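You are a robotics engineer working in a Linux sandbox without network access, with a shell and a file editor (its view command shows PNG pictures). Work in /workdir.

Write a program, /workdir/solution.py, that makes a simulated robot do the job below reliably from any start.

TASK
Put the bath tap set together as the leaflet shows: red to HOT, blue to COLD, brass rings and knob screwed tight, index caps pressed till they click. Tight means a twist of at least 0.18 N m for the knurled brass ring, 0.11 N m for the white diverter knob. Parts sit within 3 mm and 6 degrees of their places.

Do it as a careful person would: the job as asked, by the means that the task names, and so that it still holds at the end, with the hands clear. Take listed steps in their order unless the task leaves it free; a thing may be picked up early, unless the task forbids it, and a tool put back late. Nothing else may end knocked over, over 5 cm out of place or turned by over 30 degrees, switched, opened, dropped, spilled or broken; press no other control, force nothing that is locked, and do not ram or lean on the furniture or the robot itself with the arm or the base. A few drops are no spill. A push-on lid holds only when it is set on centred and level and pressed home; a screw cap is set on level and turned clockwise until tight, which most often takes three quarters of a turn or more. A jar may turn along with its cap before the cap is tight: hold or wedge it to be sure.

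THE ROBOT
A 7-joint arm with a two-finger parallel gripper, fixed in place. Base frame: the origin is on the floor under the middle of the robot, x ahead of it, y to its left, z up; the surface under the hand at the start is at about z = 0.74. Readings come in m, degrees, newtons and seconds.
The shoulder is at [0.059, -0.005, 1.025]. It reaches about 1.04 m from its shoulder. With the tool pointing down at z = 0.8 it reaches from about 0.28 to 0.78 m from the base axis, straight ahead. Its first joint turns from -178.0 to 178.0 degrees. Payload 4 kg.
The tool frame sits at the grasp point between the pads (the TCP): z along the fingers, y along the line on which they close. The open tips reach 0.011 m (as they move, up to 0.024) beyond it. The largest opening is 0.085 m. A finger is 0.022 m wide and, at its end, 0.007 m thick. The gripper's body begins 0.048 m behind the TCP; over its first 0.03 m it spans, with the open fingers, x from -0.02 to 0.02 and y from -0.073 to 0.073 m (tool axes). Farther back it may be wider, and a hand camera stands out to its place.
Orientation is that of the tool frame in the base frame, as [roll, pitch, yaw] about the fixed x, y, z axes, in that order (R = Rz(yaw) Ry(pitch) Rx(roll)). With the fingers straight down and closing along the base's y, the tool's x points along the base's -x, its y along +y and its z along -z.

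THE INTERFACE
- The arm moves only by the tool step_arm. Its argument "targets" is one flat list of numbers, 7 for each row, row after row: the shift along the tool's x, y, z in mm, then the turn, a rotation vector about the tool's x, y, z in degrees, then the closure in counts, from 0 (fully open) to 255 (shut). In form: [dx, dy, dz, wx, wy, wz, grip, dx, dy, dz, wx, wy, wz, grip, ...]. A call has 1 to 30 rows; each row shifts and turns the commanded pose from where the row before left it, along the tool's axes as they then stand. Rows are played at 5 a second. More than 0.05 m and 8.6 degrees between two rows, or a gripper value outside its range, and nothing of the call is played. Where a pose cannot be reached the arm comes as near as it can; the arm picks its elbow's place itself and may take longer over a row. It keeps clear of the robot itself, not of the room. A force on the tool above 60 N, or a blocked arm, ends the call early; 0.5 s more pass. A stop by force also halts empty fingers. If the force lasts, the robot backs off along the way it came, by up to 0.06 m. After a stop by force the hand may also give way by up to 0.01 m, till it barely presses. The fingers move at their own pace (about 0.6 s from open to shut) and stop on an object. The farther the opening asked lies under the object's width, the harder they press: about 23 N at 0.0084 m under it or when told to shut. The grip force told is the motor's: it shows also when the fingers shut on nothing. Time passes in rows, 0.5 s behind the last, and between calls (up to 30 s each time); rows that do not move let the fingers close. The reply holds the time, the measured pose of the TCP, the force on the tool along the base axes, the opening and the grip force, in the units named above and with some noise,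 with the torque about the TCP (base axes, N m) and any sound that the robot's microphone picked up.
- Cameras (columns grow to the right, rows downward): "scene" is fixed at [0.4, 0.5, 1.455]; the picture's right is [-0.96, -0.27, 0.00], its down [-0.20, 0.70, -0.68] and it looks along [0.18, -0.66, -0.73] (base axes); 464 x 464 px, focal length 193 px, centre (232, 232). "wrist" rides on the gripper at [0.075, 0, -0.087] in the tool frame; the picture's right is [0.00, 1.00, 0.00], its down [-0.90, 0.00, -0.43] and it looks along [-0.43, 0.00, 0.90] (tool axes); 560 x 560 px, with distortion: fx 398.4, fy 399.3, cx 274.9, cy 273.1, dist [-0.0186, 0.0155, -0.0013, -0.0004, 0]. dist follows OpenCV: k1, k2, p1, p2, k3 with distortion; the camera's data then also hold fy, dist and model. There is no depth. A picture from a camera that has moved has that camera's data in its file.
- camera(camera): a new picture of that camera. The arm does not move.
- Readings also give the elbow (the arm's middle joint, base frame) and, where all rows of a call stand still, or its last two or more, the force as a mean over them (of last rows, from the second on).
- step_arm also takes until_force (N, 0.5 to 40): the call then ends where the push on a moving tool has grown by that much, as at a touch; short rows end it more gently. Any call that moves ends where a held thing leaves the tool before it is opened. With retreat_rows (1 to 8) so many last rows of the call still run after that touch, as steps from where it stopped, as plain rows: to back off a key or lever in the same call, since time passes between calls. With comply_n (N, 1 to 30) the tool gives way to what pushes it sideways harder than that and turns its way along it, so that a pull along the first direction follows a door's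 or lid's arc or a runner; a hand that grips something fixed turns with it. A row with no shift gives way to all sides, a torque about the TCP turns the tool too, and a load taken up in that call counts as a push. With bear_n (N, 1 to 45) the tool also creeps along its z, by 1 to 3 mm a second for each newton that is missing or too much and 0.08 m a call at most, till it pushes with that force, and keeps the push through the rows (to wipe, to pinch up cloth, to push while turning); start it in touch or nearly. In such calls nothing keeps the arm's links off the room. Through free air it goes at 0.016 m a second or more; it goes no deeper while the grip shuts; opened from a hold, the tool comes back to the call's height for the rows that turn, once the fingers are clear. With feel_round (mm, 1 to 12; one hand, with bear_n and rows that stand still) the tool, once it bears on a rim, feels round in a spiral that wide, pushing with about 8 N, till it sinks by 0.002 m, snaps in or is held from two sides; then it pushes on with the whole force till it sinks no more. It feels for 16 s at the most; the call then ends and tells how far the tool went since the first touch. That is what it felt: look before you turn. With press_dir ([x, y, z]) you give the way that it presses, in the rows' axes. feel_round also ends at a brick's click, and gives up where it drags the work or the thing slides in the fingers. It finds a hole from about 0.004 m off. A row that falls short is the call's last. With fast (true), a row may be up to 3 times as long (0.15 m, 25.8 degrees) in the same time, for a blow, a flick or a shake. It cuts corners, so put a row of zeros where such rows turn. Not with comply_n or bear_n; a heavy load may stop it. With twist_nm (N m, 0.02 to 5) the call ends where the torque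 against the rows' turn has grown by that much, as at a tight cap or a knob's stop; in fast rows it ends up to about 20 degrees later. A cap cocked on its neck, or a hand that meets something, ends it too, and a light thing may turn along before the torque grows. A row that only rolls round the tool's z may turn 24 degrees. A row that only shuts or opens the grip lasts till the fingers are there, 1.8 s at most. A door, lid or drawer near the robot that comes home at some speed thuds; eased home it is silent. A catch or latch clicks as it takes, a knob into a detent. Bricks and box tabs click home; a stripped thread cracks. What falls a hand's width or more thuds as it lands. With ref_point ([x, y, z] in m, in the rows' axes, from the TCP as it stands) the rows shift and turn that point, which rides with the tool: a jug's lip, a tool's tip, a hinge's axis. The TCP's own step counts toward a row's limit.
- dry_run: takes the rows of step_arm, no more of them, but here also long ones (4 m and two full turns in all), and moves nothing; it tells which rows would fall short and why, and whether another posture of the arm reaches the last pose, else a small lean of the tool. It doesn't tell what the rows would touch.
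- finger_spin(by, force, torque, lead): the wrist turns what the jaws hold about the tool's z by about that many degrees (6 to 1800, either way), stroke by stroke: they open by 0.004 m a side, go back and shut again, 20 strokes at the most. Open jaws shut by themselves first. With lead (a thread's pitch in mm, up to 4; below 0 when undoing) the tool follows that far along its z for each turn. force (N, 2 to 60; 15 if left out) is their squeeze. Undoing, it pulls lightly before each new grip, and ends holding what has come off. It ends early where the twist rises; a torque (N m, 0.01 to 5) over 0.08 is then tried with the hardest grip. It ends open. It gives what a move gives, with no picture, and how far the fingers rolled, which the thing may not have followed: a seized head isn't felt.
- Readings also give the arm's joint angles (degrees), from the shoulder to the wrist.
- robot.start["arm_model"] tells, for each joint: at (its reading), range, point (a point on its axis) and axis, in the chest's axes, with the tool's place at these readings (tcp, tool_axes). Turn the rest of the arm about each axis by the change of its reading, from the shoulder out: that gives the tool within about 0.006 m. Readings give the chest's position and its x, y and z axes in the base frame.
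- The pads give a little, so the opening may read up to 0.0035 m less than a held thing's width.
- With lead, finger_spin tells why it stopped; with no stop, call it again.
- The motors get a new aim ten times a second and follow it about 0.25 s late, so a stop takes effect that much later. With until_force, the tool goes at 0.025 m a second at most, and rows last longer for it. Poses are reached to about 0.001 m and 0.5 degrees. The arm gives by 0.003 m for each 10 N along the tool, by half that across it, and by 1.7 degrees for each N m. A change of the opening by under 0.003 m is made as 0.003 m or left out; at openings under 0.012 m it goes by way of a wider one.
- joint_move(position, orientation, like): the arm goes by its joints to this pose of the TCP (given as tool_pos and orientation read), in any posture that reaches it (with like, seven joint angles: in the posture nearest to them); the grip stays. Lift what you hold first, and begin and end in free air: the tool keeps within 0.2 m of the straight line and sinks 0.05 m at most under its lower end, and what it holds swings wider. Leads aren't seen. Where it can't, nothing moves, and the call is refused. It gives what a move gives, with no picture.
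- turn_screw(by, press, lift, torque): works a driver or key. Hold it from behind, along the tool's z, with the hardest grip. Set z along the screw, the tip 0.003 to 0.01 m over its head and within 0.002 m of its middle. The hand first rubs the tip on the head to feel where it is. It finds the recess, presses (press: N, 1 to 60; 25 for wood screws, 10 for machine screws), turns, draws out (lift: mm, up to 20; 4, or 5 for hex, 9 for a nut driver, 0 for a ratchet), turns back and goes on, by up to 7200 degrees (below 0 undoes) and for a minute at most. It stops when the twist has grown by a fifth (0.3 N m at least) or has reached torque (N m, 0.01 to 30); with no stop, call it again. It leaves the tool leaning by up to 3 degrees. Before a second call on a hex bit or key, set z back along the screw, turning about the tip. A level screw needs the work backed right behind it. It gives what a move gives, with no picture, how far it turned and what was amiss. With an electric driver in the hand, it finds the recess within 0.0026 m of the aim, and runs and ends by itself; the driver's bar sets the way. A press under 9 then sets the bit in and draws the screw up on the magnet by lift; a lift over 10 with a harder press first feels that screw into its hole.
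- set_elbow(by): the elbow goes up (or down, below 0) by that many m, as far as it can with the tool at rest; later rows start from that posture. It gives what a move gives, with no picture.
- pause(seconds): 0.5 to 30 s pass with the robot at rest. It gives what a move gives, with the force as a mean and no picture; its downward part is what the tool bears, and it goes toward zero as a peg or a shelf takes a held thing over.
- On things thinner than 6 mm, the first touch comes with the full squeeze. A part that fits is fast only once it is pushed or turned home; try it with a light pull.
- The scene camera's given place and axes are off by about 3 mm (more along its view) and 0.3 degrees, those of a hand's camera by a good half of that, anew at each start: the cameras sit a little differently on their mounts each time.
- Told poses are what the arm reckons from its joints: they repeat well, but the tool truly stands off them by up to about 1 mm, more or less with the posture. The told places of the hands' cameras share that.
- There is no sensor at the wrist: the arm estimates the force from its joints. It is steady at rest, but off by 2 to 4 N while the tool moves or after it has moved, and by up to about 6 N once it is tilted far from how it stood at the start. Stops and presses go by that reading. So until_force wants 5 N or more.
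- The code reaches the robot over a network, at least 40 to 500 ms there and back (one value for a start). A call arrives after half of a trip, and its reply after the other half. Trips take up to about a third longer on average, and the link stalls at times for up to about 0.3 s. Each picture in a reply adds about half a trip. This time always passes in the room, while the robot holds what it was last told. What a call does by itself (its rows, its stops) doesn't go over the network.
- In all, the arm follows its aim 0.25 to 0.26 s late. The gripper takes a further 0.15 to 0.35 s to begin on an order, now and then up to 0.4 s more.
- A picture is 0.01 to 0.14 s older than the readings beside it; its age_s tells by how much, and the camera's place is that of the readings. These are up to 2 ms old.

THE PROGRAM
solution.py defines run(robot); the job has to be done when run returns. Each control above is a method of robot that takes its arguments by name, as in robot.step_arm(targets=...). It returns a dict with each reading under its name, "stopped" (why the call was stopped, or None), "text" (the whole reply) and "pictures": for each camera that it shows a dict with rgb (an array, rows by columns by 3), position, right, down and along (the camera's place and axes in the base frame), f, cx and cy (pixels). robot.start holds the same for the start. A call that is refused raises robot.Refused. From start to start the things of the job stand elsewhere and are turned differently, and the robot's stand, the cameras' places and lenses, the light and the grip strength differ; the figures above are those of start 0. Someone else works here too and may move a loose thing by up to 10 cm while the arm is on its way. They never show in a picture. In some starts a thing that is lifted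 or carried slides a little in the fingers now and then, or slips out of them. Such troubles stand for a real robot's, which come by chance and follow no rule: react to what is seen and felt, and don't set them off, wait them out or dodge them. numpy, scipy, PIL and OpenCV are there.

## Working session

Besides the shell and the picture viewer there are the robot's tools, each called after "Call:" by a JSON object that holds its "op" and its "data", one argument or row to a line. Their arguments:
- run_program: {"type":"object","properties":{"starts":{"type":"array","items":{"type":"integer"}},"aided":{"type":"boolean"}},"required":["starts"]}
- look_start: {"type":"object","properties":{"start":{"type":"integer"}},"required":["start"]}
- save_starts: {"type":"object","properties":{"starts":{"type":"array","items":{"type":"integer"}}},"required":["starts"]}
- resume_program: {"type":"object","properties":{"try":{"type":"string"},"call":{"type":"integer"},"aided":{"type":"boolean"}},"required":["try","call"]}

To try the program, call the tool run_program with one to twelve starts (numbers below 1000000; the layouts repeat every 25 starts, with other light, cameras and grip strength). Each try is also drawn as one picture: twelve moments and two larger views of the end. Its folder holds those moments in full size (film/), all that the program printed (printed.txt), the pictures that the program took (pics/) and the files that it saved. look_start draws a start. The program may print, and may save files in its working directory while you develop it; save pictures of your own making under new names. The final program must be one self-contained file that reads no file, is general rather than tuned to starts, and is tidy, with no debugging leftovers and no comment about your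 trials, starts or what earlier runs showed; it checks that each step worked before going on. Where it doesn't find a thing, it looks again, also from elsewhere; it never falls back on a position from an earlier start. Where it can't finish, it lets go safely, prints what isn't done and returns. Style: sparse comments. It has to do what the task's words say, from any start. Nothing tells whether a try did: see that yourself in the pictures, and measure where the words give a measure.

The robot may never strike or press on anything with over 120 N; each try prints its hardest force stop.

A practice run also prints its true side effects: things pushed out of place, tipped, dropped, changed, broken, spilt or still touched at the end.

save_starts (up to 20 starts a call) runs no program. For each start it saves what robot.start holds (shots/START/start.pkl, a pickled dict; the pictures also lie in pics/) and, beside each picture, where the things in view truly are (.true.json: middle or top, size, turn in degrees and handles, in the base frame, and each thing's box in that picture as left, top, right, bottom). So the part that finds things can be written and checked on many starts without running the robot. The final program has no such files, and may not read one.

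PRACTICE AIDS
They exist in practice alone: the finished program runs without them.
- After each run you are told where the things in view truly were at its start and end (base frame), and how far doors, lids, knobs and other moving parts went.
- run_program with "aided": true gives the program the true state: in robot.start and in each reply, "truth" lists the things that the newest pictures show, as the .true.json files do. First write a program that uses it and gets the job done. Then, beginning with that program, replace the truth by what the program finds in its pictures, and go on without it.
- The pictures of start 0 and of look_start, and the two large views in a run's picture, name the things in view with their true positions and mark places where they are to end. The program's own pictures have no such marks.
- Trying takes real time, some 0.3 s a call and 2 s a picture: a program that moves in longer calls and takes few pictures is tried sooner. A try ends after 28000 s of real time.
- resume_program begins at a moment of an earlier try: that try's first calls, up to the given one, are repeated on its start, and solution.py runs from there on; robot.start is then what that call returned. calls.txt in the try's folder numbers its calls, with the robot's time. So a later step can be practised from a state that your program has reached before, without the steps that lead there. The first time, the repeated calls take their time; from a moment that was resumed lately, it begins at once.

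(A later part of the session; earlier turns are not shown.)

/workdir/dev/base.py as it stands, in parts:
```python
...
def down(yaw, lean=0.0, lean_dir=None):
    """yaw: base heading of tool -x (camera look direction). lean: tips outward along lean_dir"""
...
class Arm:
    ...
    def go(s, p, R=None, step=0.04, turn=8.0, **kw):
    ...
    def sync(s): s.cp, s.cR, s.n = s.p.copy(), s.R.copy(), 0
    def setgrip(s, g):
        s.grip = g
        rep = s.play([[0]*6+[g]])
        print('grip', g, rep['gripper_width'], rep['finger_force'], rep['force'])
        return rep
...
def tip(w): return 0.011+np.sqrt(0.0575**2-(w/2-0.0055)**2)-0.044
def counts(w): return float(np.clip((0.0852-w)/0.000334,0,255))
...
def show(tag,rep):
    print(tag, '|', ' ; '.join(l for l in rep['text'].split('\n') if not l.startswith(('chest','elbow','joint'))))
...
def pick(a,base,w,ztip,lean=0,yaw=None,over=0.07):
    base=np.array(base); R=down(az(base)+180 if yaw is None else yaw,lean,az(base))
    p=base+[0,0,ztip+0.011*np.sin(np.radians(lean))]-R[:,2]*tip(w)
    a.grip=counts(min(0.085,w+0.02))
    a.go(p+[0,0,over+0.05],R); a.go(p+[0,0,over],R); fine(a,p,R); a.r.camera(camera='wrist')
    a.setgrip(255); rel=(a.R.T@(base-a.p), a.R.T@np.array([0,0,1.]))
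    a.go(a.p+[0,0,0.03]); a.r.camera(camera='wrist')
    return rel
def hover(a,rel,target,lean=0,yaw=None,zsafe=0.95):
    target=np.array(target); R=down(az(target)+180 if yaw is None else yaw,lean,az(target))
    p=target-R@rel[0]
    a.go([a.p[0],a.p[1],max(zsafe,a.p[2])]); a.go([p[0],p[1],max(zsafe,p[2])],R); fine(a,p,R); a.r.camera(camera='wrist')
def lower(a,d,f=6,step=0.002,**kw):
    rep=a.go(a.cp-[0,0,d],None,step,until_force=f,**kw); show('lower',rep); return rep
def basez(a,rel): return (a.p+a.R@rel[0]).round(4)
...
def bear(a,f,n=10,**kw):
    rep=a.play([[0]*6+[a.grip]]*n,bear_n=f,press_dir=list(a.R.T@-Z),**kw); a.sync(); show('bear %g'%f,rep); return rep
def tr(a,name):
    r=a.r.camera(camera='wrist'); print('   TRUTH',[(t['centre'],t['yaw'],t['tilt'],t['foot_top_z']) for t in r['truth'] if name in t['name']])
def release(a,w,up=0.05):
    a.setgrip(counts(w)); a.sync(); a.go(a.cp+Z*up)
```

```bash
cd /workdir && cat dev/fitdev.py dev/m_body.py dev/m_parts.py dev/crop.py dev/sheet.py
```

```text
import sys, pickle, json; sys.path.insert(0,'/workdir/dev')
exec(open('/workdir/src/a_core.py').read())
from crop import crop, grid
class V:
    def __init__(s, pic, w=0.085):
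        s.rgb=pic['rgb']; s.img=cv2.GaussianBlur(pic['rgb'].astype(np.float32),(0,0),0.7)
        R=np.c_[pic['right'],pic['down'],pic['along']]; u,_,vt=np.linalg.svd(R)
        s.told=Pose(u@vt,pic['position']); s.pic=pic; s.cam=s.told; s.own=np.zeros(6)
    def setcal(s,c): s.cam=(s.told@Pose().nudged(c)).nudged(s.own)
    def project(s,X):
        q=s.cam.local(X); x=q[...,0]/q[...,2]; y=q[...,1]/q[...,2]; k1,k2,p1,p2,_=s.pic['dist']; r=x*x+y*y; g=1+k1*r+k2*r*r
        return np.stack([s.pic['f']*(x*g+2*p1*x*y+p2*(r+2*x*x))+s.pic['cx']-OFF, s.pic['fy']*(y*g+p1*(r+2*y*y)+2*p2*x*y)+s.pic['cy']-OFF],-1)
    def match(s,X,T,reach):
        uv=s.project(X); t=s.project(X+T*1e-4)-uv; t=unit(t); n=np.c_[-t[:,1],t[:,0]]
        d=np.arange(-reach-1,reach+1.01,0.5)
        m=(uv[:,None]+n[:,None]*d[:,None]).astype(np.float32)
        prof=sum(cv2.remap(s.img,m+(t[:,None]*k).astype(np.float32),None,cv2.INTER_LINEAR) for k in (-1,0,1))/3
        g=np.linalg.norm(prof[:,2:]-prof[:,:-2],axis=2); d=d[1:-1]
        pk=(g[:,1:-1]>=g[:,:-2])&(g[:,1:-1]>=g[:,2:])
        sc=pk*np.minimum(g[:,1:-1],25)*np.exp(-0.5*(d[1:-1]/(0.6*reach))**2)
        i=sc.argmax(1)+1; a=np.arange(len(i)); l,c,r=g[a,i-1],g[a,i],g[a,i+1]
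        off=d[i]+0.25*(l-r)/np.minimum(l-2*c+r,-1e-6)
        w=np.clip((c-4)/12,0,1)*(sc.max(1)>0)*(uv>4).all(1)*(uv<555).all(1)
        fing=(uv[:,1]>330)&((uv[:,0]<150)|(uv[:,0]>410))|(uv[:,1]>520)
        if not getattr(s,'nofing',0): w=w*~fing
        return uv+n*np.clip(off,-reach,reach)[:,None],n,w
OFF=0.0
def alledges(sh,eye):
    return [np.concatenate(x) for x in zip(*[p.edges(eye) for p in sh.pieces if p.drawn])]
def draw(v,sh,pose,size=450,h=None,gain=1.2):
    P,T=sh.edges(pose.local(v.cam.p)); uv=v.project(pose(P)); c=(uv.max(0)+uv.min(0))/2; h=h or (uv.max(0)-uv.min(0)).max()*0.62
    im=crop(v.rgb[...,::-1].copy(),c[0],c[1],h,size,gain)
    for q in (uv-c+h)*size/2/h: cv2.circle(im,(int(q[0]*16),int(q[1]*16)),20,(255,0,255),-1,cv2.LINE_AA,4)
    return im
def bundle(views,make,par,free,pose,posefree,cal,calfree,reaches,own=0,verbose=True):
    """joint fit of dims, pose, calibration"""
    par=dict(par); cal=cal.copy()
    for reach in reaches:
        sh=make(par); shs=[make({**par,k:par[k]+0.05}) for k in free]
        rows=[];res=[];ws=[];per=[]
        nv=len(views)
        for iv,v in enumerate(views):
            v.setcal(cal); eye=pose.local(v.cam.p)
            P,T,m=alledges(sh,eye); m[m]=~sh.hides(P[m],eye)
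            X=pose(P[m]); q,n,w=v.match(X,T[m]@pose.R.T,reach)
            uv=v.project(X); r=((q-uv)*n).sum(1)
            G=np.stack([((v.project(X+e*1e-5)-uv)*n).sum(1)/1e-5 for e in np.eye(3)],1)
            Jp=np.c_[G,np.cross(X-pose.p,G)]; Jw=-np.c_[G,np.cross(X-v.cam.p,G)]
            Jc=np.c_[Jw[:,:3]@v.cam.R,Jw[:,3:]@v.cam.R]
            Jd=[]
            for s2 in shs:
                P2=alledges(s2,eye)[0]
                Jd.append((((P2[m]-P[m])@pose.R.T)*G).sum(1)/0.05 if len(P2)==len(P) else np.zeros(m.sum()))
            Jo=np.zeros((len(r),3*nv)); Jo[:,3*iv:3*iv+3]=Jw[:,:3]
            rows.append(np.c_[Jp,Jc,np.array(Jd).reshape(len(free),len(r)).T,Jo]); res.append(r); w=w/(1+(r/(0.25*reach))**2); ws.append(w)
            per.append(np.sqrt((w*r*r).sum()/(w.sum()+1e-9)))
        J=np.vstack(rows);r=np.concatenate(res);w=np.concatenate(ws)*0.3
        sig=np.r_[np.where(posefree,[1,1,1,1,1,1],1e-7),np.where(calfree,[.003]*3+[.005]*3,1e-7),[0.5]*len(free),[own or 1e-7]*3*nv]
        cur=np.r_[np.zeros(6),cal*np.array(calfree),np.zeros(len(free)),np.concatenate([v.own[:3] for v in views])*(own>0)]
        d=np.linalg.solve(J.T@(J*w[:,None])+np.diag(1/sig**2),J.T@(w*r)-cur/sig**2)
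        pose=pose.nudged(d[:6]); cal+=d[6:12]
        for k,x in zip(free,d[12:]): par[k]+=x
        for iv,v in enumerate(views): v.own[:3]+=d[12+len(free)+3*iv:][:3]
    for v in views: v.setcal(cal)
    if verbose: print({k:round(float(par[k]),2) for k in par},'\n pose',pose.p.round(4),round(azimuth(pose.R[:,0]),2),pose.axis.round(3),'cal',(cal[:3]*1000).round(2),np.degrees(cal[3:]).round(3),'rms',np.round(per,2))
    return par,pose,cal
def along(d,p=(0,0,0)): return Pose(swing(UP,unit(d)),np.array(p)*MM)
exec(open('/workdir/dev/fitdev.py').read())
log=pickle.load(open('runs/004_start1/log.pkl','rb'))
views=[V(l['pic']) for l in log[:19]]
def make(d):
    ps=[]
    for sx in (-1,1):
        f=Pose(None,[sx*d['X']*MM,0,0])
        ps.append(Turned([(0,d['zb']),(d['rf'],d['zb']),(d['rp'],d['zf']),(d['rp'],d['zs']),(d['rn'],d['zs']),(d['rn'],d['zn']),(d['ri'],d['zn']),(d['ri'],d['zi']),(0,d['zi'])],f,crease=30))
        ps.append(Outline(sx*d['lx']-d['lw'],sx*d['lx']+d['lw'],d['ly0'],d['ly1'],d['zb'],[14,5]))
    ps.append(Turned([(0,55),(d['rb'],66),(d['rb'],d['zboss']),(d['rpin'],d['zboss']),(d['rpin'],103.5),(1.5,d['ztip']),(0,d['ztip'])],crease=60))
    ps.append(Turned([(0,-55),(15,-55),(15,55),(0,55)],along([1,0,0],[0,0,48]),drawn=False))
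    ps.append(Turned([(0,0),(12,0),(12,100),(0,100)],along([0,-1,0.1],[0,0,50]),drawn=False))
    return Shape(ps,120)
par=dict(X=75,zb=20,rf=31,rp=25,zf=26,zs=70,rn=17,zn=84,ri=13,zi=60,lx=75,lw=25,ly0=-47,ly1=-33,rb=14,zboss=78,rpin=3,ztip=105)
pose=Pose(turn(UP,-79),[0.609+0.04*np.cos(np.radians(11)),0.246+0.04*np.sin(np.radians(11)),0.75])
if __name__=='__main__':
  cal=np.zeros(6)
  p,pose,cal=bundle(views,make,par,[],pose,[1,1,0,0,0,1],cal,[1]*6,[8,6,5])
  p,pose,cal=bundle(views,make,p,list(par),pose,[1,1,0,0,0,1],cal,[1]*6,[6,5,4,4,3,3,2,2,2])
  sh=make(p)
  grid([draw(views[i],sh,pose,900) for i in (1,4,7,18)],2,'v/a.png')
  pickle.dump((p,pose.R,pose.p,cal),open('v/body.pkl','wb'))
exec(open('/workdir/dev/m_body.py').read().split("if __name__")[0])
p,R,t,cal=pickle.load(open('v/body.pkl','rb')); pose=Pose(R,t)
p2,pose2,cal2=bundle(views,make,p,list(p),pose,[1,1,0,0,0,1],cal,[1]*6,[2,2,2],own=0.001)
print(np.array([v.own[:3] for v in views]).T.round(5)*1000)
allv=[V(l['pic']) for l in log]
for v in allv: v.setcal(cal)
def seen(P):
    out=[]
    for v in allv:
        q=v.cam.local(np.array(P)); uv=v.project(np.array(P))
        if 0.05<q[2]<0.30 and (uv>40).all() and uv[0]<520 and (uv[1]<300 or (uv[1]<470 and 190<uv[0]<370)) and angle(v.cam.p-P,UP)<65: out.append(v)
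    return out
ims=[]
def fit(name,make,par,P,yaw=0,fixed=(),pf=[1,1,0,0,0,0],R=None):
    vs=seen(P); print(name,len(vs))
    pose=Pose(turn(UP,yaw) if R is None else R,P)
    q,pose,_=bundle(vs,make,par,[],pose,pf,cal,[0]*6,[5,4,3],verbose=False)
    q,pose,_=bundle(vs,make,par,[k for k in par if k not in fixed],pose,pf,cal,[0]*6,[4,4,3,3,2,2,2,2],own=0.0002)
    for v in vs: v.own[:]=0
    vs.sort(key=lambda v:-angle(v.cam.p-P,UP)/np.linalg.norm(v.cam.p-P)**2)
    ims.extend([draw(v,make(q),pose,380) for v in (vs[0],vs[-1])])
cart=lambda d:Shape([Turned([(0,0),(d['r'],0),(d['r'],d['h']),(d['rs'],d['h']),(d['rs'],d['hc']),(d['rt'],d['H']),(0,d['H'])])],90)
for P in ([0.652,0.483,0.75],[0.739,0.1,0.75]): fit('cart',cart,dict(r=12.5,h=34,rs=4.3,hc=74,rt=2.5,H=76),P)
ring=lambda d:Shape([Turned([(18,0),(d['r'],0),(d['r'],d['h']),(d['rh'],d['h']),(d['rh'],d['hi']),(18,d['hi'])])],60)
for P in ([0.629,0.542,0.75],[0.78,-0.011,0.75]): fit('ring',ring,dict(r=20.3,h=22,rh=6,hi=19),P)
shr=lambda d:Shape([Turned([(22,0),(d['r'],0),(d['r'],d['h']),(d['r2'],d['h2']),(d['rh'],d['H']),(d['rh'],d['hi']),(22,24)],crease=30)],70)
for P in ([0.556,0.511,0.75],[0.694,-0.008,0.75]): fit('shroud',shr,dict(r=24.3,h=26,r2=17,h2=30,rh=6.5,H=31,hi=28),P)
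def han(d):
    ps=[Turned([(d['rh'],0),(d['r'],0),(d['r'],d['H']),(d['rh'],d['H'])])]
    for a in range(4): ps.append(Turned([(0,10),(d['ra'],10),(d['ra'],d['a1']),(d['rk'],d['a2']),(d['rk'],d['a3']),(d['re'],d['L']),(0,d['L'])],along(heading(90*a),[0,0,d['za']]),crease=80))
    return Shape(ps,70)
for P,y in (([0.558,0.436,0.75],-84),([0.645,0.07,0.75],-34)): fit('handle',han,dict(rh=4.7,r=12,H=24,ra=4,a1=20,rk=6,a2=22.5,a3=27,re=4,L=29,za=17),P,y,pf=[1,1,0,0,0,1])
col=lambda d:Shape([Turned([(d['rh'],0),(d['r'],0),(d['r'],d['h']),(d['rh'],d['h'])])],40)
fit('collar',col,dict(rh=3.6,r=11,h=16),[0.462,0.13,0.74])
cap=lambda d:Shape([Turned([(5,0),(d['r'],0),(d['r'],d['h']),(d['r2'],d['h2']),(0,d['H']),(0,8),(5,8)],crease=45)],40)
fit('cap',cap,dict(r=10.5,h=10,r2=7,h2=12.3,H=13),[0.63,-0.011,0.75])
fit('capside',cap,dict(r=10.5,h=10,r2=7,h2=12.3,H=13),np.array([0.458,0.399,0.7505])+0.0065*heading(6),pf=[1]*6,R=swing(UP,-heading(6)))
kn=lambda d:Shape([Turned([(3,0),(d['r0'],0),(d['r'],d['h0']),(d['r'],d['h']),(d['r2'],d['h2']),(0,d['H']),(0,12),(3,12)],crease=45)],50)
fit('knob',kn,dict(r0=9,r=14,h0=8,h=20,r2=10,h2=24,H=25),[0.564,-0.075,0.75])
grid(ims,5,'v/a.png')
import sys, cv2, numpy as np
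def crop(f,x,y,h,size=450,gain=1.3):
    im=cv2.imread(f) if isinstance(f,str) else f
    s=size/(2*h)
    M=np.array([[s,0,-(x-h)*s],[0,s,-(y-h)*s]])
    return np.clip(cv2.warpAffine(im,M,(size,size),flags=cv2.INTER_CUBIC)*gain,0,255).astype(np.uint8)
def grid(ims,cols,out):
    ims=list(ims)
    while len(ims)%cols: ims.append(ims[0]*0)
    cv2.imwrite(out,np.vstack([np.hstack(ims[i:i+cols]) for i in range(0,len(ims),cols)]))
import sys, cv2, numpy as np
# usage: sheet.py out cols scale [rot] files...
out, cols, sc = sys.argv[1], int(sys.argv[2]), float(sys.argv[3])
fs = sys.argv[4:]
rot = fs[0]=='rot'
if rot: fs = fs[1:]
ims=[]
for f in fs:
    im=cv2.imread(f)
    if rot: im=im[::-1,::-1].copy()
    im=cv2.resize(im,(int(560*sc),int(560*sc)),interpolation=cv2.INTER_CUBIC if sc>1 else cv2.INTER_AREA)
    cv2.putText(im,'/'.join(f.split('/')[-3::2])[:-4],(3,14),0,0.45,(0,255,255),1)
    ims.append(im)
while len(ims)%cols: ims.append(ims[0]*0)
cv2.imwrite(out,np.vstack([np.hstack(ims[i:i+cols]) for i in range(0,len(ims),cols)]))
```

```bash
cd /workdir && tail -n 40 runs/008_start1/printed.txt | cut -c1-600; echo ------; tail -n 30 runs/008_start1/calls.txt | cut -c1-250; echo; sed -n '/^def run/,$p' solution.py; ls runs/008_start1
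```

```text
   TRUTH [([0.558, 0.436, 0.762], -84.0, 0, [0.75, 0.774]), ([0.664, 0.181, 0.865], 12.0, 0, [0.853, 0.877])]
go 2 err [ 0.4 -0.7 -0.4] [-0.  0. -0.]  [-0.4, -1.4, 0.1]
go 3 err [-0.1 -0.3 -0.8] [0.4 0.1 0.1]  [-0.6, -2.1, 0.6]
go 4 err [ 0.3 -0.1 -0.2] [-0.2 -0.1 -0.1]  [-1.1, -0.9, 1.8]
go 5 err [-0.1 -0.2  0.2] [-0.2 -0.1 -0. ]  [-1.7, -1.5, 1.4]
go 6 err [-0.2 -0.4 -0.2] [ 0. -0. -0.]  [0.1, -1.6, 1.3]
grip 255 0.0207 29.6 [0.0, -1.6, 1.3]
go 6 err [-0.1 -0.3  0. ] [ 0. -0. -0.]  [1.1, -1.2, 0.6]
go 6 err [ 0.  -0.6 -0.4] [ 0.  -0.  -0.1]  [0.4, -2.4, 0.8]
go 6 err [ 0.8 -1.1  0.9] [0.2 0.  0.3]  [-0.6, -1.6, 0.8]
go 6 err [ 0.3 -1.1  0.1] [0.2 0.  0.3]  [-0.3, -1.1, 0.6]
go 0 err [ 0.1 -0.3  8.4] [ 0.2 -0.1  0.3] stopped in row 10: the force on the tool changed by as much as was asked; the commanded pose now lies on the row's line, as far along as the tool got [-0.8, -1.6, 2.2]
lower | time_s: 664.1 ; tool_pos: [0.6636, 0.1804, 0.9056] ; orientation: [-179.8, 0.1, 15.0] ; force: [-0.8, -1.6, 2.2] ; ft_torque: [0.24, -0.09, 0.16] ; gripper_width: 0.0207 ; finger_force: 29.9 ; stopped in row 10: the force on the tool changed by as much as was asked; the commanded pose now lies on the row's line, as far along as the tool got
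base [0.6636 0.1808 0.8784]
bear 4 | time_s: 666.7 ; tool_pos: [0.6638, 0.1805, 0.9056] ; orientation: [-179.8, 0.0, 15.0] ; force: [-1.0, -1.6, 4.5] ; mean force: [-0.8, -1.57, 4.0] ; ft_torque: [0.24, -0.12, 0.16] ; gripper_width: 0.0207 ; finger_force: 30.0
base [0.6639 0.1809 0.8784]
   TRUTH [([0.664, 0.181, 0.885], -107.0, 0, [0.878, 0.891])]
bear 8 | time_s: 669.5 ; tool_pos: [0.6638, 0.1807, 0.9055] ; orientation: [-179.8, -0.1, 15.0] ; force: [-1.9, -2.0, 8.2] ; mean force: [-1.91, -1.89, 7.5] ; ft_torque: [0.23, -0.03, 0.16] ; gripper_width: 0.0207 ; finger_force: 30.0
base [0.6639 0.1811 0.8783]
   TRUTH [([0.665, 0.181, 0.885], -107.0, 0, [0.878, 0.891])]
bear 12 | time_s: 672.2 ; tool_pos: [0.6639, 0.1808, 0.9055] ; orientation: [-179.8, -0.1, 15.0] ; force: [-3.2, -2.2, 11.1] ; mean force: [-3.39, -2.39, 11.46] ; ft_torque: [0.21, -0.03, 0.17] ; gripper_width: 0.0207 ; finger_force: 29.9
base [0.664  0.1812 0.8783]
   TRUTH [([0.665, 0.181, 0.885], -107.0, 0, [0.878, 0.891])]
bear 16 | time_s: 675.0 ; tool_pos: [0.664, 0.1808, 0.9054] ; orientation: [-179.8, -0.3, 15.0] ; force: [-5.1, -3.0, 16.3] ; mean force: [-4.94, -2.95, 15.59] ; ft_torque: [0.21, 0.03, 0.17] ; gripper_width: 0.0207 ; finger_force: 30.4
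base [0.6642 0.1813 0.8782]
   TRUTH [([0.665, 0.181, 0.885], -107.0, 0, [0.878, 0.891])]
bear 20 | time_s: 677.7 ; tool_pos: [0.6641, 0.1809, 0.905] ; orientation: [-179.8, -0.4, 15.0] ; force: [-6.5, -3.5, 19.9] ; mean force: [-6.38, -3.45, 19.36] ; ft_torque: [0.21, 0.02, 0.17] ; gripper_width: 0.0207 ; finger_force: 30.0
base [0.6644 0.1814 0.8778]
   TRUTH [([0.665, 0.181, 0.885], -107.0, 0, [0.878, 0.891])]
bear 25 | time_s: 680.4 ; tool_pos: [0.6651, 0.1809, 0.9006] ; orientation: [-179.9, -0.8, 15.0] ; force: [-4.8, -2.3, 24.9] ; mean force: [-4.51, -2.47, 22.86] ; ft_torque: [0.09, -0.04, 0.14] ; gripper_width: 0.0207 ; finger_force: 30.2
base [0.6656 0.1814 0.8734]
   TRUTH [([0.665, 0.181, 0.885], -110.0, 0, [0.878, 0.891])]
bear 30 | time_s: 683.2 ; tool_pos: [0.6652, 0.1809, 0.9005] ; orientation: [-179.9, -0.9, 15.0] ; force: [-6.6, -2.7, 30.4] ; mean force: [-6.43, -2.87, 29.52] ; ft_torque: [0.05, 0.03, 0.14] ; gripper_width: 0.0207 ; finger_force: 29.7
base [0.6657 0.1814 0.8733]
   TRUTH [([0.665, 0.181, 0.885], -110.0, 0, [0.878, 0.891])]
grip 150.2994011976048 0.0347 0.1 [-1.5, -1.7, 1.8]
open | time_s: 685.4 ; tool_pos: [0.665, 0.1809, 0.9005] ; orientation: [-179.9, -0.9, 15.1] ; force: [-1.5, -1.7, 1.8] ; mean force: [-1.58, -1.75, 2.11] ; ft_torque: [0.23, -0.25, 0.18] ; gripper_width: 0.0347 ; finger_force: 0.1
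pause | time_s: 687.0 ; tool_pos: [0.6651, 0.1809, 0.9007] ; orientation: [-179.9, -0.9, 15.1] ; force: [-1.6, -1.8, 1.7] ; mean force: [-1.56, -1.77, 1.79] ; ft_torque: [0.25, -0.25, 0.17] ; gripper_width: 0.0347 ; finger_force: 0.2
go 1 err [ -0.4  -0.1 -21.1] [-0.1 -0.9  0.1]  [-2.2, -0.4, -0.3]
   TRUTH [([0.665, 0.181, 0.885], -110.0, 0, [0.878, 0.891])]
------
184 650.3 s step_arm
185 651.3 s step_arm
186 653.0 s step_arm
187 653.1 s camera
188 654.4 s step_arm
189 655.2 s step_arm
190 655.3 s camera
191 657.5 s step_arm
192 659.8 s step_arm
193 661.3 s step_arm
194 661.4 s camera
195 664.1 s step_arm
196 666.7 s step_arm
197 666.8 s camera
198 669.5 s step_arm
199 669.5 s camera
200 672.2 s step_arm
201 672.3 s camera
202 675.0 s step_arm
203 675.0 s camera
204 677.7 s step_arm
205 677.8 s camera
206 680.4 s step_arm
207 680.5 s camera
208 683.2 s step_arm
209 683.3 s camera
210 685.4 s step_arm
211 687.0 s pause
212 687.9 s step_arm
213 688.0 s camera

def run(robot):
    a = Arm(robot); a.grip=counts(0.06)
    C=np.array([0.6636,0.1810,0.75]); M=B+[0.0005,0.0004,0]
    a.go(a.cp+Z*0.04,down(195))
    def put(rel,T,d,name,fs=(4,8),**kw):
        lower(a,d); print('base',basez(a,rel))
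        for f in fs: bear(a,f,**kw); print('base',basez(a,rel)); tr(a,name)
    rel=pick(a,[0.6937,-0.0078,0.75],0.048,0.008,0)
    hover(a,rel,C+Z*0.14,0,zsafe=0.93); put(rel,C,0.075,'shroud',(4,8),feel_round=4)
    show('open',a.setgrip(counts(0.065))); show('pause',a.take(robot.pause(seconds=1))); a.sync(); a.go(a.cp+Z*0.05); tr(a,'shroud'); a.go(a.cp+Z*0.03)
    a.go([0.5,0.14,0.95])
    rel=pick(a,[0.4622,0.1299,0.74],0.022,0.003,0)
    hover(a,rel,M+Z*0.11,0,zsafe=0.93); put(rel,M,0.04,'collar',(4,8),feel_round=3)
    release(a,0.035); tr(a,'collar'); a.go(a.cp+Z*0.06); a.go([0.56,-0.07,0.96])
    rel=pick(a,[0.5634,-0.0748,0.75],0.028,0.006,0)
    hover(a,rel,M+Z*0.11,0,zsafe=0.94); put(rel,M,0.02,'knob',(4,),feel_round=3)
    for i in range(12):
        rep=a.take(robot.finger_spin(by=360,force=15,torque=0.17,lead=1)); show('spin',rep); tr(a,'knob')
        if rep['stopped']: break
    a.sync(); a.grip=counts(0.04); a.go(a.cp+Z*0.07); a.go(a.cp,down(195)); tr(a,'knob'); a.go([0.64,0.07,0.95],down(180-33.66+45))
    rel=pick(a,[0.6446,0.07,0.75],0.046,0.008,0,yaw=180-33.66+45)
    hover(a,rel,C+Z*0.14,0,yaw=180-78.64+90+45,zsafe=0.94); put(rel,C,0.04,'handle',(4,8,12),feel_round=3)
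    release(a,0.065); tr(a,'handle'); a.go(a.cp+Z*0.03); a.go([0.63,-0.01,0.96],down(180))
    rel=pick(a,[0.6302,-0.0113,0.75],0.021,0.003,0)
    hover(a,rel,C+Z*0.14,0,zsafe=0.94); put(rel,C,0.02,'blue index',(4,8,12,16,20,25,30))
    show('open',a.setgrip(counts(0.035))); show('pause',a.take(robot.pause(seconds=1))); a.sync(); a.go(a.cp+Z*0.05); tr(a,'blue index')
calls.txt
film
film.png
pics
printed.txt
solution.py
```

```bash
cd /workdir && ls shots/1 shots/1/pics && cat shots/1/pics/000_scene.true.json | head -c 5000; python3 dev/sheet.py v/a.png 4 0.8 shots/{0,1,2,3,4,5,6,7,8,9,10,11}/pics/000_scene.png
```

```text
shots/1:
pics
start.pkl

shots/1/pics:
000_scene.json
000_scene.png
000_scene.true.json
000_wrist.json
000_wrist.png
000_wrist.true.json
{"time_s": 0.0, "things": [{"name": "bath tap body", "centre": [0.609, 0.246, 0.802], "size": [0.25, 0.18, 0.105], "yaw": -79.0, "tilt": 0, "foot_top_z": [0.75, 0.855], "box": [180, 192, 228, 249]}, {"name": "red tap cartridge", "centre": [0.652, 0.483, 0.788], "size": [0.025, 0.025, 0.076], "yaw": 40.0, "tilt": 0, "foot_top_z": [0.75, 0.826], "box": [168, 265, 178, 272]}, {"name": "chrome shroud", "centre": [0.556, 0.511, 0.765], "size": [0.049, 0.049, 0.031], "yaw": -79.0, "tilt": 0, "foot_top_z": [0.75, 0.781], "box": [186, 278, 200, 292]}, {"name": "cross handle", "centre": [0.558, 0.436, 0.762], "size": [0.058, 0.058, 0.024], "yaw": -84.0, "tilt": 0, "foot_top_z": [0.75, 0.774], "box": [194, 259, 208, 274]}, {"name": "blue tap cartridge", "centre": [0.739, 0.1, 0.788], "size": [0.025, 0.025, 0.076], "yaw": -25.0, "tilt": 0, "foot_top_z": [0.75, 0.826], "box": [192, 176, 198, 189]}, {"name": "chrome shroud", "centre": [0.694, -0.008, 0.765], "size": [0.049, 0.049, 0.031], "yaw": 28.0, "tilt": 0, "foot_top_z": [0.75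, 0.781], "box": [208, 165, 218, 176]}, {"name": "cross handle", "centre": [0.645, 0.07, 0.762], "size": [0.058, 0.058, 0.024], "yaw": -34.0, "tilt": 0, "foot_top_z": [0.75, 0.774], "box": [211, 181, 222, 191]}, {"name": "black diverter collar", "centre": [0.462, 0.13, 0.748], "size": [0.022, 0.022, 0.016], "yaw": -118.0, "tilt": 0, "foot_top_z": [0.74, 0.756]}, {"name": "knurled brass ring", "centre": [0.629, 0.542, 0.761], "size": [0.041, 0.041, 0.022], "yaw": 78.0, "tilt": 0, "foot_top_z": [0.75, 0.772], "box": [166, 280, 179, 292]}, {"name": "red index cap", "centre": [0.458, 0.399, 0.75], "size": [0.021, 0.021, 0.013], "yaw": -84.0, "tilt": 90, "foot_top_z": [0.737, 0.763]}, {"name": "knurled brass ring", "centre": [0.78, -0.011, 0.761], "size": [0.041, 0.041, 0.022], "yaw": 39.0, "tilt": 0, "foot_top_z": [0.75, 0.772], "box": [193, 161, 202, 170]}, {"name": "blue index cap", "centre": [0.63, -0.011, 0.756], "size": [0.021, 0.021, 0.013], "yaw": -123.0, "tilt": 0, "foot_top_z": [0.75, 0.763]}, {"name": "white diverter knob", "centre": [0.564, -0.075, 0.762], "size": [0.028, 0.028, 0.025], "yaw": 53.0, "tilt": 0, "foot_top_z": [0.75, 0.775], "box": [240, 164, 246, 171]}, {"name": "green work board", "centre": [0.619, 0.248, 0.745], "size": [0.65, 0.24, 0.01], "yaw": -79.0, "tilt": 0, "foot_top_z": [0.74, 0.75], "box": [158, 161, 243, 305]}]}
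```

View /workdir/v/a.png

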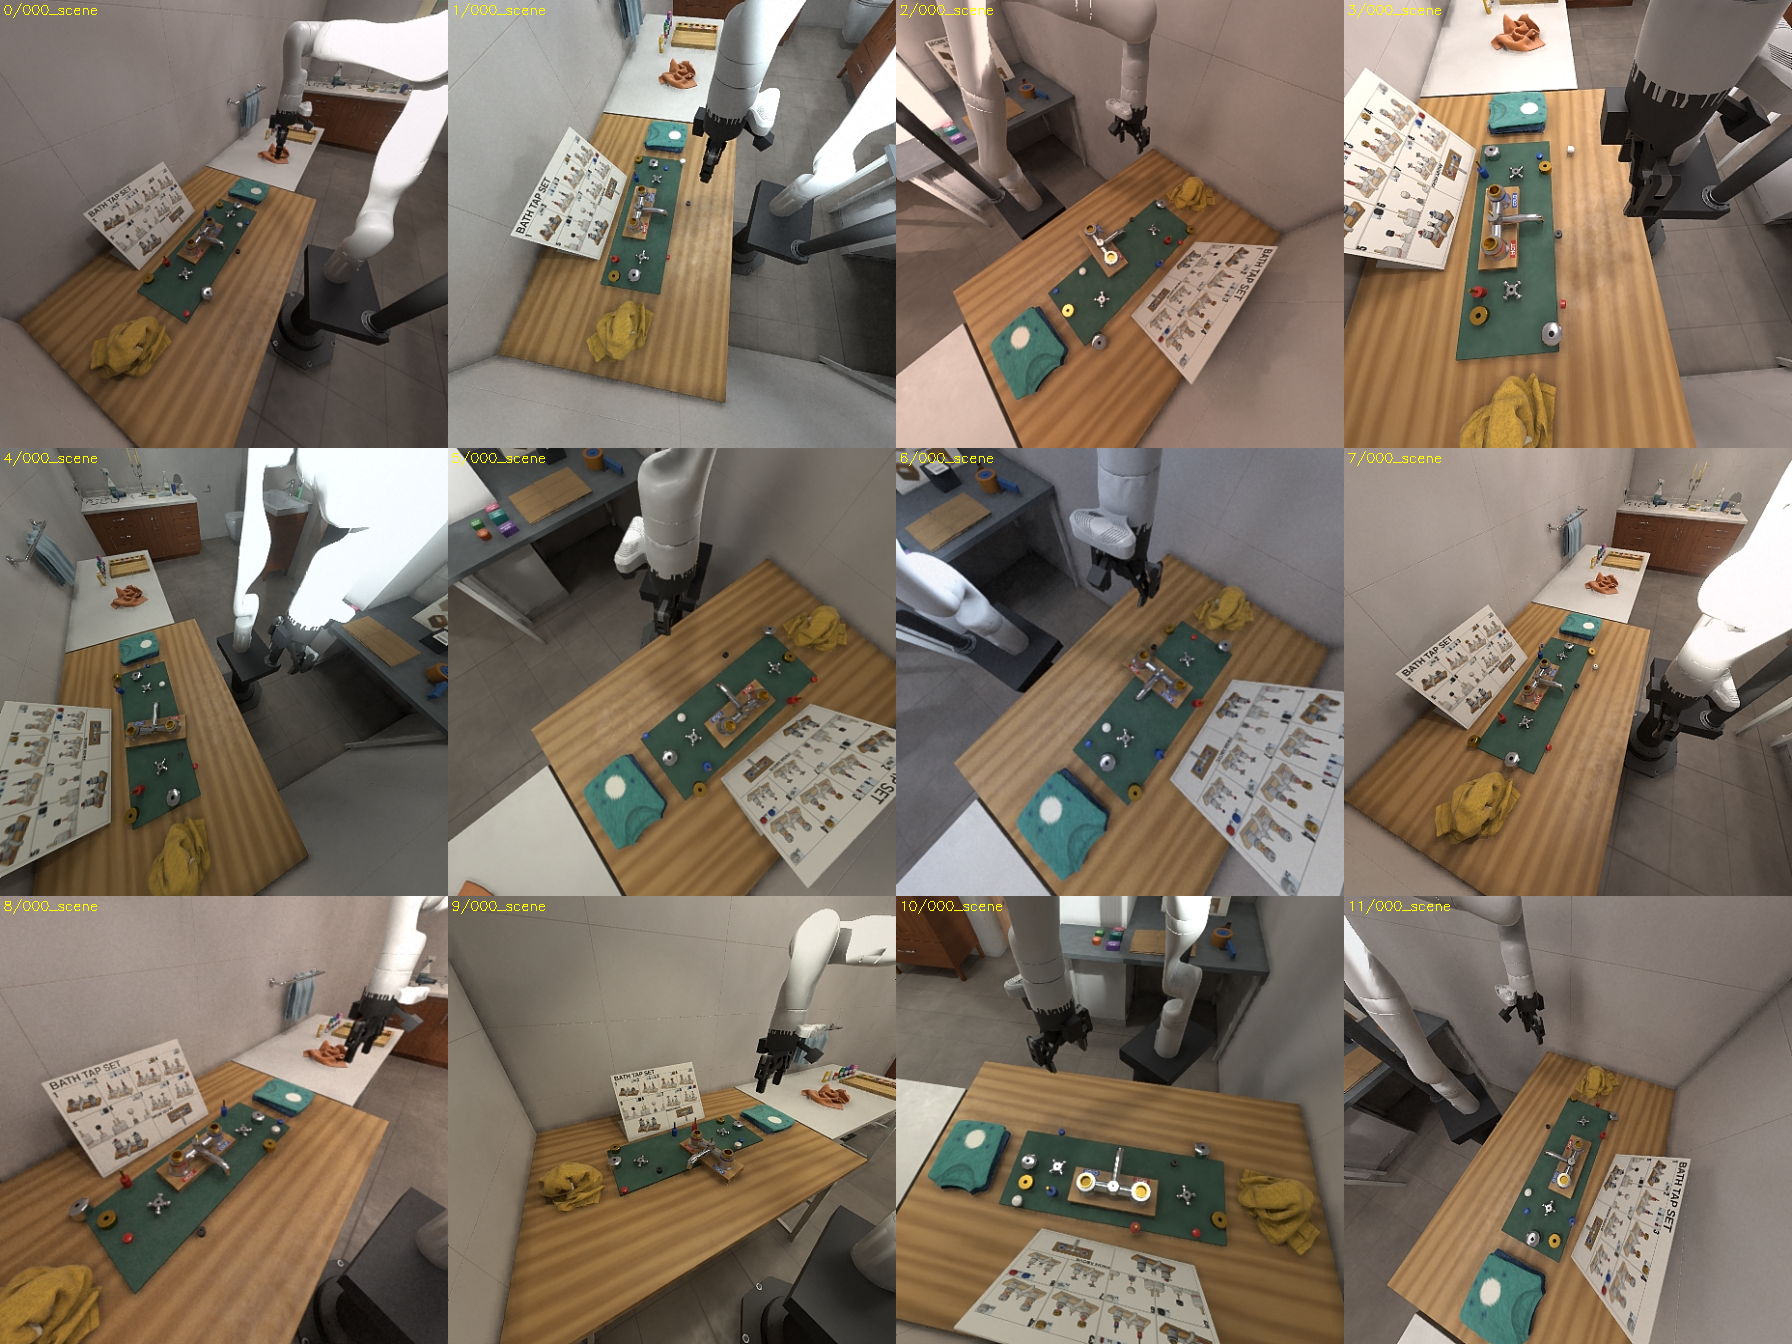

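```bash
cd /workdir && cat dev/base.py > solution.py && cat >> solution.py <<'EOF'

def run(robot):
    a = Arm(robot); a.grip=counts(0.035)
    C=np.array([0.665,0.181,0.891])
    a.go(a.cp+Z*0.01); a.sync()
    a.setgrip(255)
    R=down(195)
    a.go(C+Z*(tip(0)+0.01),R)
    rep=lower(a,0.02); print(rep.keys())
    for f in (10,15,20,25,30,35,40,45):
        rep=bear(a,f,n=6); tr(a,'blue index')
    print(rep.keys())
    rep=a.go(a.cp+Z*0.06); show('up',rep); tr(a,'blue index')
EOF
```

```text
(no output)
```

Call:
{"op": "resume_program", "data": {
  "try": "008_start1",
  "call": 213,
  "aided": true
}}

```text
start 1: the program ran to its end; ended at 713 s after 22 calls; force stops 0; side effects: none; picture: runs/009_start1/film.png
truly, at the start (base frame, m): bath tap body middle [0.609, 0.246, 0.802], turned -79.0 degrees; red tap cartridge middle [0.652, 0.483, 0.788], turned 40.0 degrees; chrome shroud middle [0.556, 0.511, 0.765], turned -79.0 degrees; cross handle middle [0.558, 0.436, 0.762], turned -84.0 degrees; blue tap cartridge middle [0.739, 0.1, 0.788], turned -25.0 degrees; chrome shroud middle [0.694, -0.008, 0.765], turned 28.0 degrees; cross handle middle [0.645, 0.07, 0.762], turned -34.0 degrees; black diverter collar middle [0.462, 0.13, 0.748], turned -118.0 degrees; knurled brass ring middle [0.629, 0.542, 0.761], turned 78.0 degrees; red index cap middle [0.458, 0.399, 0.75], turned -84.0 degrees; knurled brass ring middle [0.78, -0.011, 0.761], turned 39.0 degrees; blue index cap middle [0.63, -0.011, 0.756], turned -123.0 degrees; white diverter knob middle [0.564, -0.075, 0.762], turned 53.0 degrees; green work board middle [0.619, 0.248, 0.745], turned -79.0 degrees
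truly, at the end (base frame, m): bath tap body middle [0.611, 0.247, 0.802], turned -78.0 degrees; red tap cartridge middle [0.635, 0.328, 0.846], turned 38.0 degrees; chrome shroud middle [0.556, 0.511, 0.765], turned -79.0 degrees; cross handle middle [0.558, 0.436, 0.762], turned -84.0 degrees; blue tap cartridge middle [0.665, 0.182, 0.846], turned -19.0 degrees; chrome shroud middle [0.665, 0.182, 0.837], turned 43.0 degrees; cross handle middle [0.618, 0.056, 0.762], turned -77.0 degrees; black diverter collar middle [0.65, 0.256, 0.836], turned -115.0 degrees; knurled brass ring middle [0.63, 0.543, 0.761], turned 78.0 degrees; knurled brass ring middle [0.665, 0.182, 0.836], turned 51.0 degrees; blue index cap middle [0.631, -0.011, 0.756], turned -123.0 degrees; white diverter knob middle [0.65, 0.255, 0.856], turned 86.0 degrees; green work board middle [0.62, 0.249, 0.745], turned -79.0 degrees; tap leaflet middle [0.855, 0.318, 0.873], turned -80.0 degrees; folded pyjama top middle [0.706, -0.208, 0.771], turned -77.0 degrees; folded pyjama top middle [0.715, -0.202, 0.75], turned -80.0 degrees
4.0] ; ft_torque: [0.23, 0.08, 0.13] ; gripper_width: 0.0 ; finger_force: 20.2
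   TRUTH [([0.631, -0.011, 0.756], -123.0, 0, [0.75, 0.763])]
bear 20 | time_s: 701.4 ; tool_pos: [0.6651, 0.1803, 0.9073] ; orientation: [179.9, -0.3, 15.1] ; force: [-4.7, -3.5, 20.3] ; mean force: [-4.54, -3.49, 19.35] ; ft_torque: [0.24, 0.14, 0.12] ; gripper_width: 0.0 ; finger_force: 20.3
   TRUTH [([0.631, -0.011, 0.756], -123.0, 0, [0.75, 0.763])]
bear 25 | time_s: 703.3 ; tool_pos: [0.6651, 0.1803, 0.9073] ; orientation: [180.0, -0.4, 15.1] ; force: [-6.7, -4.1, 25.5] ; mean force: [-6.32, -4.1, 24.2] ; ft_torque: [0.21, 0.2, 0.13] ; gripper_width: 0.0 ; finger_force: 20.3
   TRUTH [([0.631, -0.011, 0.756], -123.0, 0, [0.75, 0.763])]
bear 30 | time_s: 705.3 ; tool_pos: [0.6652, 0.1803, 0.9072] ; orientation: [180.0, -0.5, 15.2] ; force: [-8.9, -5.1, 30.8] ; mean force: [-8.21, -4.74, 29.21] ; ft_torque: [0.27, 0.21, 0.13] ; gripper_width: 0.0 ; finger_force: 19.7
   TRUTH [([0.631, -0.011, 0.756], -123.0, 0, [0.75, 0.763])]
bear 35 | time_s: 707.2 ; tool_pos: [0.6653, 0.1804, 0.9072] ; orientation: [180.0, -0.6, 15.2] ; force: [-10.3, -5.5, 34.7] ; mean force: [-10.02, -5.37, 34.06] ; ft_torque: [0.23, 0.25, 0.13] ; gripper_width: 0.0 ; finger_force: 19.5
   TRUTH [([0.631, -0.011, 0.756], -123.0, 0, [0.75, 0.763])]
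bear 40 | time_s: 709.2 ; tool_pos: [0.6654, 0.1804, 0.9072] ; orientation: [180.0, -0.7, 15.2] ; force: [-12.0, -6.0, 39.9] ; mean force: [-11.92, -6.03, 39.18] ; ft_torque: [0.21, 0.33, 0.16] ; gripper_width: 0.0 ; finger_force: 20.2
   TRUTH [([0.631, -0.011, 0.756], -123.0, 0, [0.75, 0.763])]
bear 45 | time_s: 711.1 ; tool_pos: [0.6654, 0.1804, 0.9071] ; orientation: [-179.9, -1.0, 15.2] ; force: [-12.2, -6.2, 45.5] ; mean force: [-11.87, -6.16, 44.0] ; ft_torque: [0.23, 0.36, 0.15] ; gripper_width: 0.0 ; finger_force: 20.1
   TRUTH [([0.631, -0.011, 0.756], -123.0, 0, [0.75, 0.763])]
dict_keys(['stopped', 'text', 'time_s', 'tool_pos', 'orientation', 'force', 'mean force', 'ft_torque', 'gripper_width', 'finger_force', 'joint angles', 'elbow', "joints allow a turn about the tool's z of", 'chest position', 'chest axes', 'truth', 'pictures'])
go 1 err [ -0.3   0.7 -32.2] [-0.1 -0.9  0. ]  [-1.0, -1.6, 0.9]
up | time_s: 712.4 ; tool_pos: [0.6651, 0.1811, 0.9349] ; orientation: [180.0, -0.1, 15.2] ; force: [-1.0, -1.6, 0.9] ; ft_torque: [0.27, -0.22, 0.13] ; gripper_width: 0.0 ; finger_force: 24.2
   TRUTH [([0.631, -0.011, 0.756], -123.0, 0, [0.75, 0.763])]
```

```bash
cd /workdir && cat dev/base.py > solution.py && cat >> solution.py <<'EOF'

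def run(robot):
    a = Arm(robot); a.grip=counts(0.06)
    C=np.array([0.6650,0.1817,0.75])
    a.go(a.cp+Z*0.04); a.sync()
    a.go([0.62,0.056,0.96],down(180-77+45+45))
    def put(rel,T,d,name,fs=(4,8),**kw):
        lower(a,d); print('base',basez(a,rel))
        for f in fs: bear(a,f,**kw); print('base',basez(a,rel)); tr(a,name)
    rel=pick(a,[0.618,0.056,0.75],0.046,0.008,0,yaw=180-77+45)
    hover(a,rel,C+Z*0.14,0,yaw=180-78+90+45,zsafe=0.94); put(rel,C,0.04,'handle',(4,),feel_round=3)
    release(a,0.065); tr(a,'handle'); a.go(a.cp+Z*0.03); a.sync(); a.go([0.63,-0.01,0.96],down(180))
    rel=pick(a,[0.631,-0.011,0.75],0.021,0.003,0)
    hover(a,rel,C+Z*0.14,0,zsafe=0.94); 
    for i in range(6):
        rep=a.go(a.cp-Z*0.002); show('step',rep); print(basez(a,rel)); tr(a,'blue index')
    show('open',a.setgrip(counts(0.035))); a.go(a.cp+Z*0.05); tr(a,'blue index')
    a.setgrip(255)
    R=down(195)
    a.go(C+Z*(0.141+tip(0)+0.006),R)
    rep=lower(a,0.02)
    for f in (10,20,30,40,45):
        rep=bear(a,f,n=6); tr(a,'blue index')
    rep=a.go(a.cp+Z*0.06); show('up',rep); tr(a,'blue index')
EOF
```

```text
(no output)
```

Call:
{"op": "resume_program", "data": {
  "try": "008_start1",
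  "call": 213,
  "aided": true
}}

```text
start 1: the program ran to its end; ended at 751 s after 62 calls; force stops 0; side effects: none; picture: runs/010_start1/film.png
truly, at the start (base frame, m): bath tap body middle [0.609, 0.246, 0.802], turned -79.0 degrees; red tap cartridge middle [0.652, 0.483, 0.788], turned 40.0 degrees; chrome shroud middle [0.556, 0.511, 0.765], turned -79.0 degrees; cross handle middle [0.558, 0.436, 0.762], turned -84.0 degrees; blue tap cartridge middle [0.739, 0.1, 0.788], turned -25.0 degrees; chrome shroud middle [0.694, -0.008, 0.765], turned 28.0 degrees; cross handle middle [0.645, 0.07, 0.762], turned -34.0 degrees; black diverter collar middle [0.462, 0.13, 0.748], turned -118.0 degrees; knurled brass ring middle [0.629, 0.542, 0.761], turned 78.0 degrees; red index cap middle [0.458, 0.399, 0.75], turned -84.0 degrees; knurled brass ring middle [0.78, -0.011, 0.761], turned 39.0 degrees; blue index cap middle [0.63, -0.011, 0.756], turned -123.0 degrees; white diverter knob middle [0.564, -0.075, 0.762], turned 53.0 degrees; green work board middle [0.619, 0.248, 0.745], turned -79.0 degrees
truly, at the end (base frame, m): bath tap body middle [0.61, 0.247, 0.802], turned -79.0 degrees; red tap cartridge middle [0.635, 0.328, 0.846], turned 38.0 degrees; chrome shroud middle [0.556, 0.511, 0.765], turned -79.0 degrees; cross handle middle [0.558, 0.436, 0.762], turned -84.0 degrees; chrome shroud middle [0.665, 0.182, 0.837], turned 42.0 degrees; cross handle middle [0.665, 0.182, 0.865], turned 10.0 degrees; black diverter collar middle [0.649, 0.256, 0.836], turned -115.0 degrees; knurled brass ring middle [0.63, 0.542, 0.761], turned 78.0 degrees; red index cap middle [0.458, 0.399, 0.75], turned -84.0 degrees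; blue index cap middle [0.665, 0.182, 0.884], turned -106.0 degrees; white diverter knob middle [0.65, 0.255, 0.856], turned 86.0 degrees; green work board middle [0.619, 0.249, 0.745], turned -79.0 degrees; tap leaflet middle [0.855, 0.318, 0.873], turned -80.0 degrees; folded pyjama top middle [0.706, -0.208, 0.771], turned -77.0 degrees; folded pyjama top middle [0.715, -0.202, 0.75], turned -80.0 degrees
 0.885], -106.0, 0, [0.878, 0.891])]
grip 255 0.0 24.4 [-1.2, -0.8, 1.3]
go 6 err [-0.8 -0.9  1.7] [ 0.3  0.4 -0.3]  [-1.0, -1.5, 2.8]
go 0 err [ 0.  -0.3 14. ] [ 0.3  0.2 -0.3] stopped in row 8: the force on the tool changed by as much as was asked; the commanded pose now lies on the row's line, as far along as the tool got [-1.2, -0.6, 2.1]
lower | time_s: 740.3 ; tool_pos: [0.665, 0.1814, 0.9152] ; orientation: [-179.7, -0.2, 15.3] ; force: [-1.2, -0.6, 2.1] ; ft_torque: [0.15, -0.26, 0.12] ; gripper_width: 0.0 ; finger_force: 19.8 ; stopped in row 8: the force on the tool changed by as much as was asked; the commanded pose now lies on the row's line, as far along as the tool got
bear 10 | time_s: 742.1 ; tool_pos: [0.6648, 0.1814, 0.915] ; orientation: [-179.7, -0.6, 15.3] ; force: [-1.8, -1.1, 9.6] ; mean force: [-2.2, -1.15, 8.32] ; ft_torque: [0.24, -0.38, 0.1] ; gripper_width: 0.0 ; finger_force: 20.0
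   TRUTH [([0.664, 0.182, 0.885], -106.0, 0, [0.878, 0.891])]
bear 20 | time_s: 744.0 ; tool_pos: [0.665, 0.1814, 0.9148] ; orientation: [-179.7, -0.8, 15.3] ; force: [-4.4, -2.8, 20.0] ; mean force: [-4.15, -2.58, 17.97] ; ft_torque: [0.28, -0.2, 0.12] ; gripper_width: 0.0 ; finger_force: 19.9
   TRUTH [([0.665, 0.182, 0.885], -106.0, 0, [0.878, 0.891])]
bear 30 | time_s: 745.9 ; tool_pos: [0.6644, 0.181, 0.9136] ; orientation: [-179.7, -1.0, 15.3] ; force: [-8.1, -4.7, 29.6] ; mean force: [-7.73, -4.16, 27.45] ; ft_torque: [0.34, 0.0, 0.1] ; gripper_width: 0.0 ; finger_force: 20.2 ; heard: snap
   TRUTH [([0.664, 0.182, 0.884], -106.0, 0, [0.877, 0.89])]
bear 40 | time_s: 747.9 ; tool_pos: [0.6645, 0.181, 0.9135] ; orientation: [-179.7, -1.2, 15.3] ; force: [-11.8, -6.0, 40.1] ; mean force: [-11.15, -5.75, 38.09] ; ft_torque: [0.32, 0.09, 0.1] ; gripper_width: 0.0 ; finger_force: 19.9
   TRUTH [([0.665, 0.182, 0.884], -106.0, 0, [0.877, 0.89])]
bear 45 | time_s: 749.8 ; tool_pos: [0.6646, 0.1811, 0.9134] ; orientation: [-179.7, -1.3, 15.3] ; force: [-13.3, -6.6, 45.2] ; mean force: [-13.22, -6.4, 44.31] ; ft_torque: [0.31, 0.17, 0.11] ; gripper_width: 0.0 ; finger_force: 19.7
   TRUTH [([0.665, 0.182, 0.884], -106.0, 0, [0.877, 0.89])]
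go 1 err [  0.6   0.3 -34. ] [-0.1 -1.2 -0.1]  [0.1, -1.4, -0.5]
up | time_s: 750.9 ; tool_pos: [0.6652, 0.1814, 0.9394] ; orientation: [-179.8, -0.1, 15.4] ; force: [0.1, -1.4, -0.5] ; ft_torque: [0.28, 0.02, 0.18] ; gripper_width: 0.0 ; finger_force: 24.1
   TRUTH [([0.665, 0.182, 0.884], -106.0, 0, [0.877, 0.89])]
```

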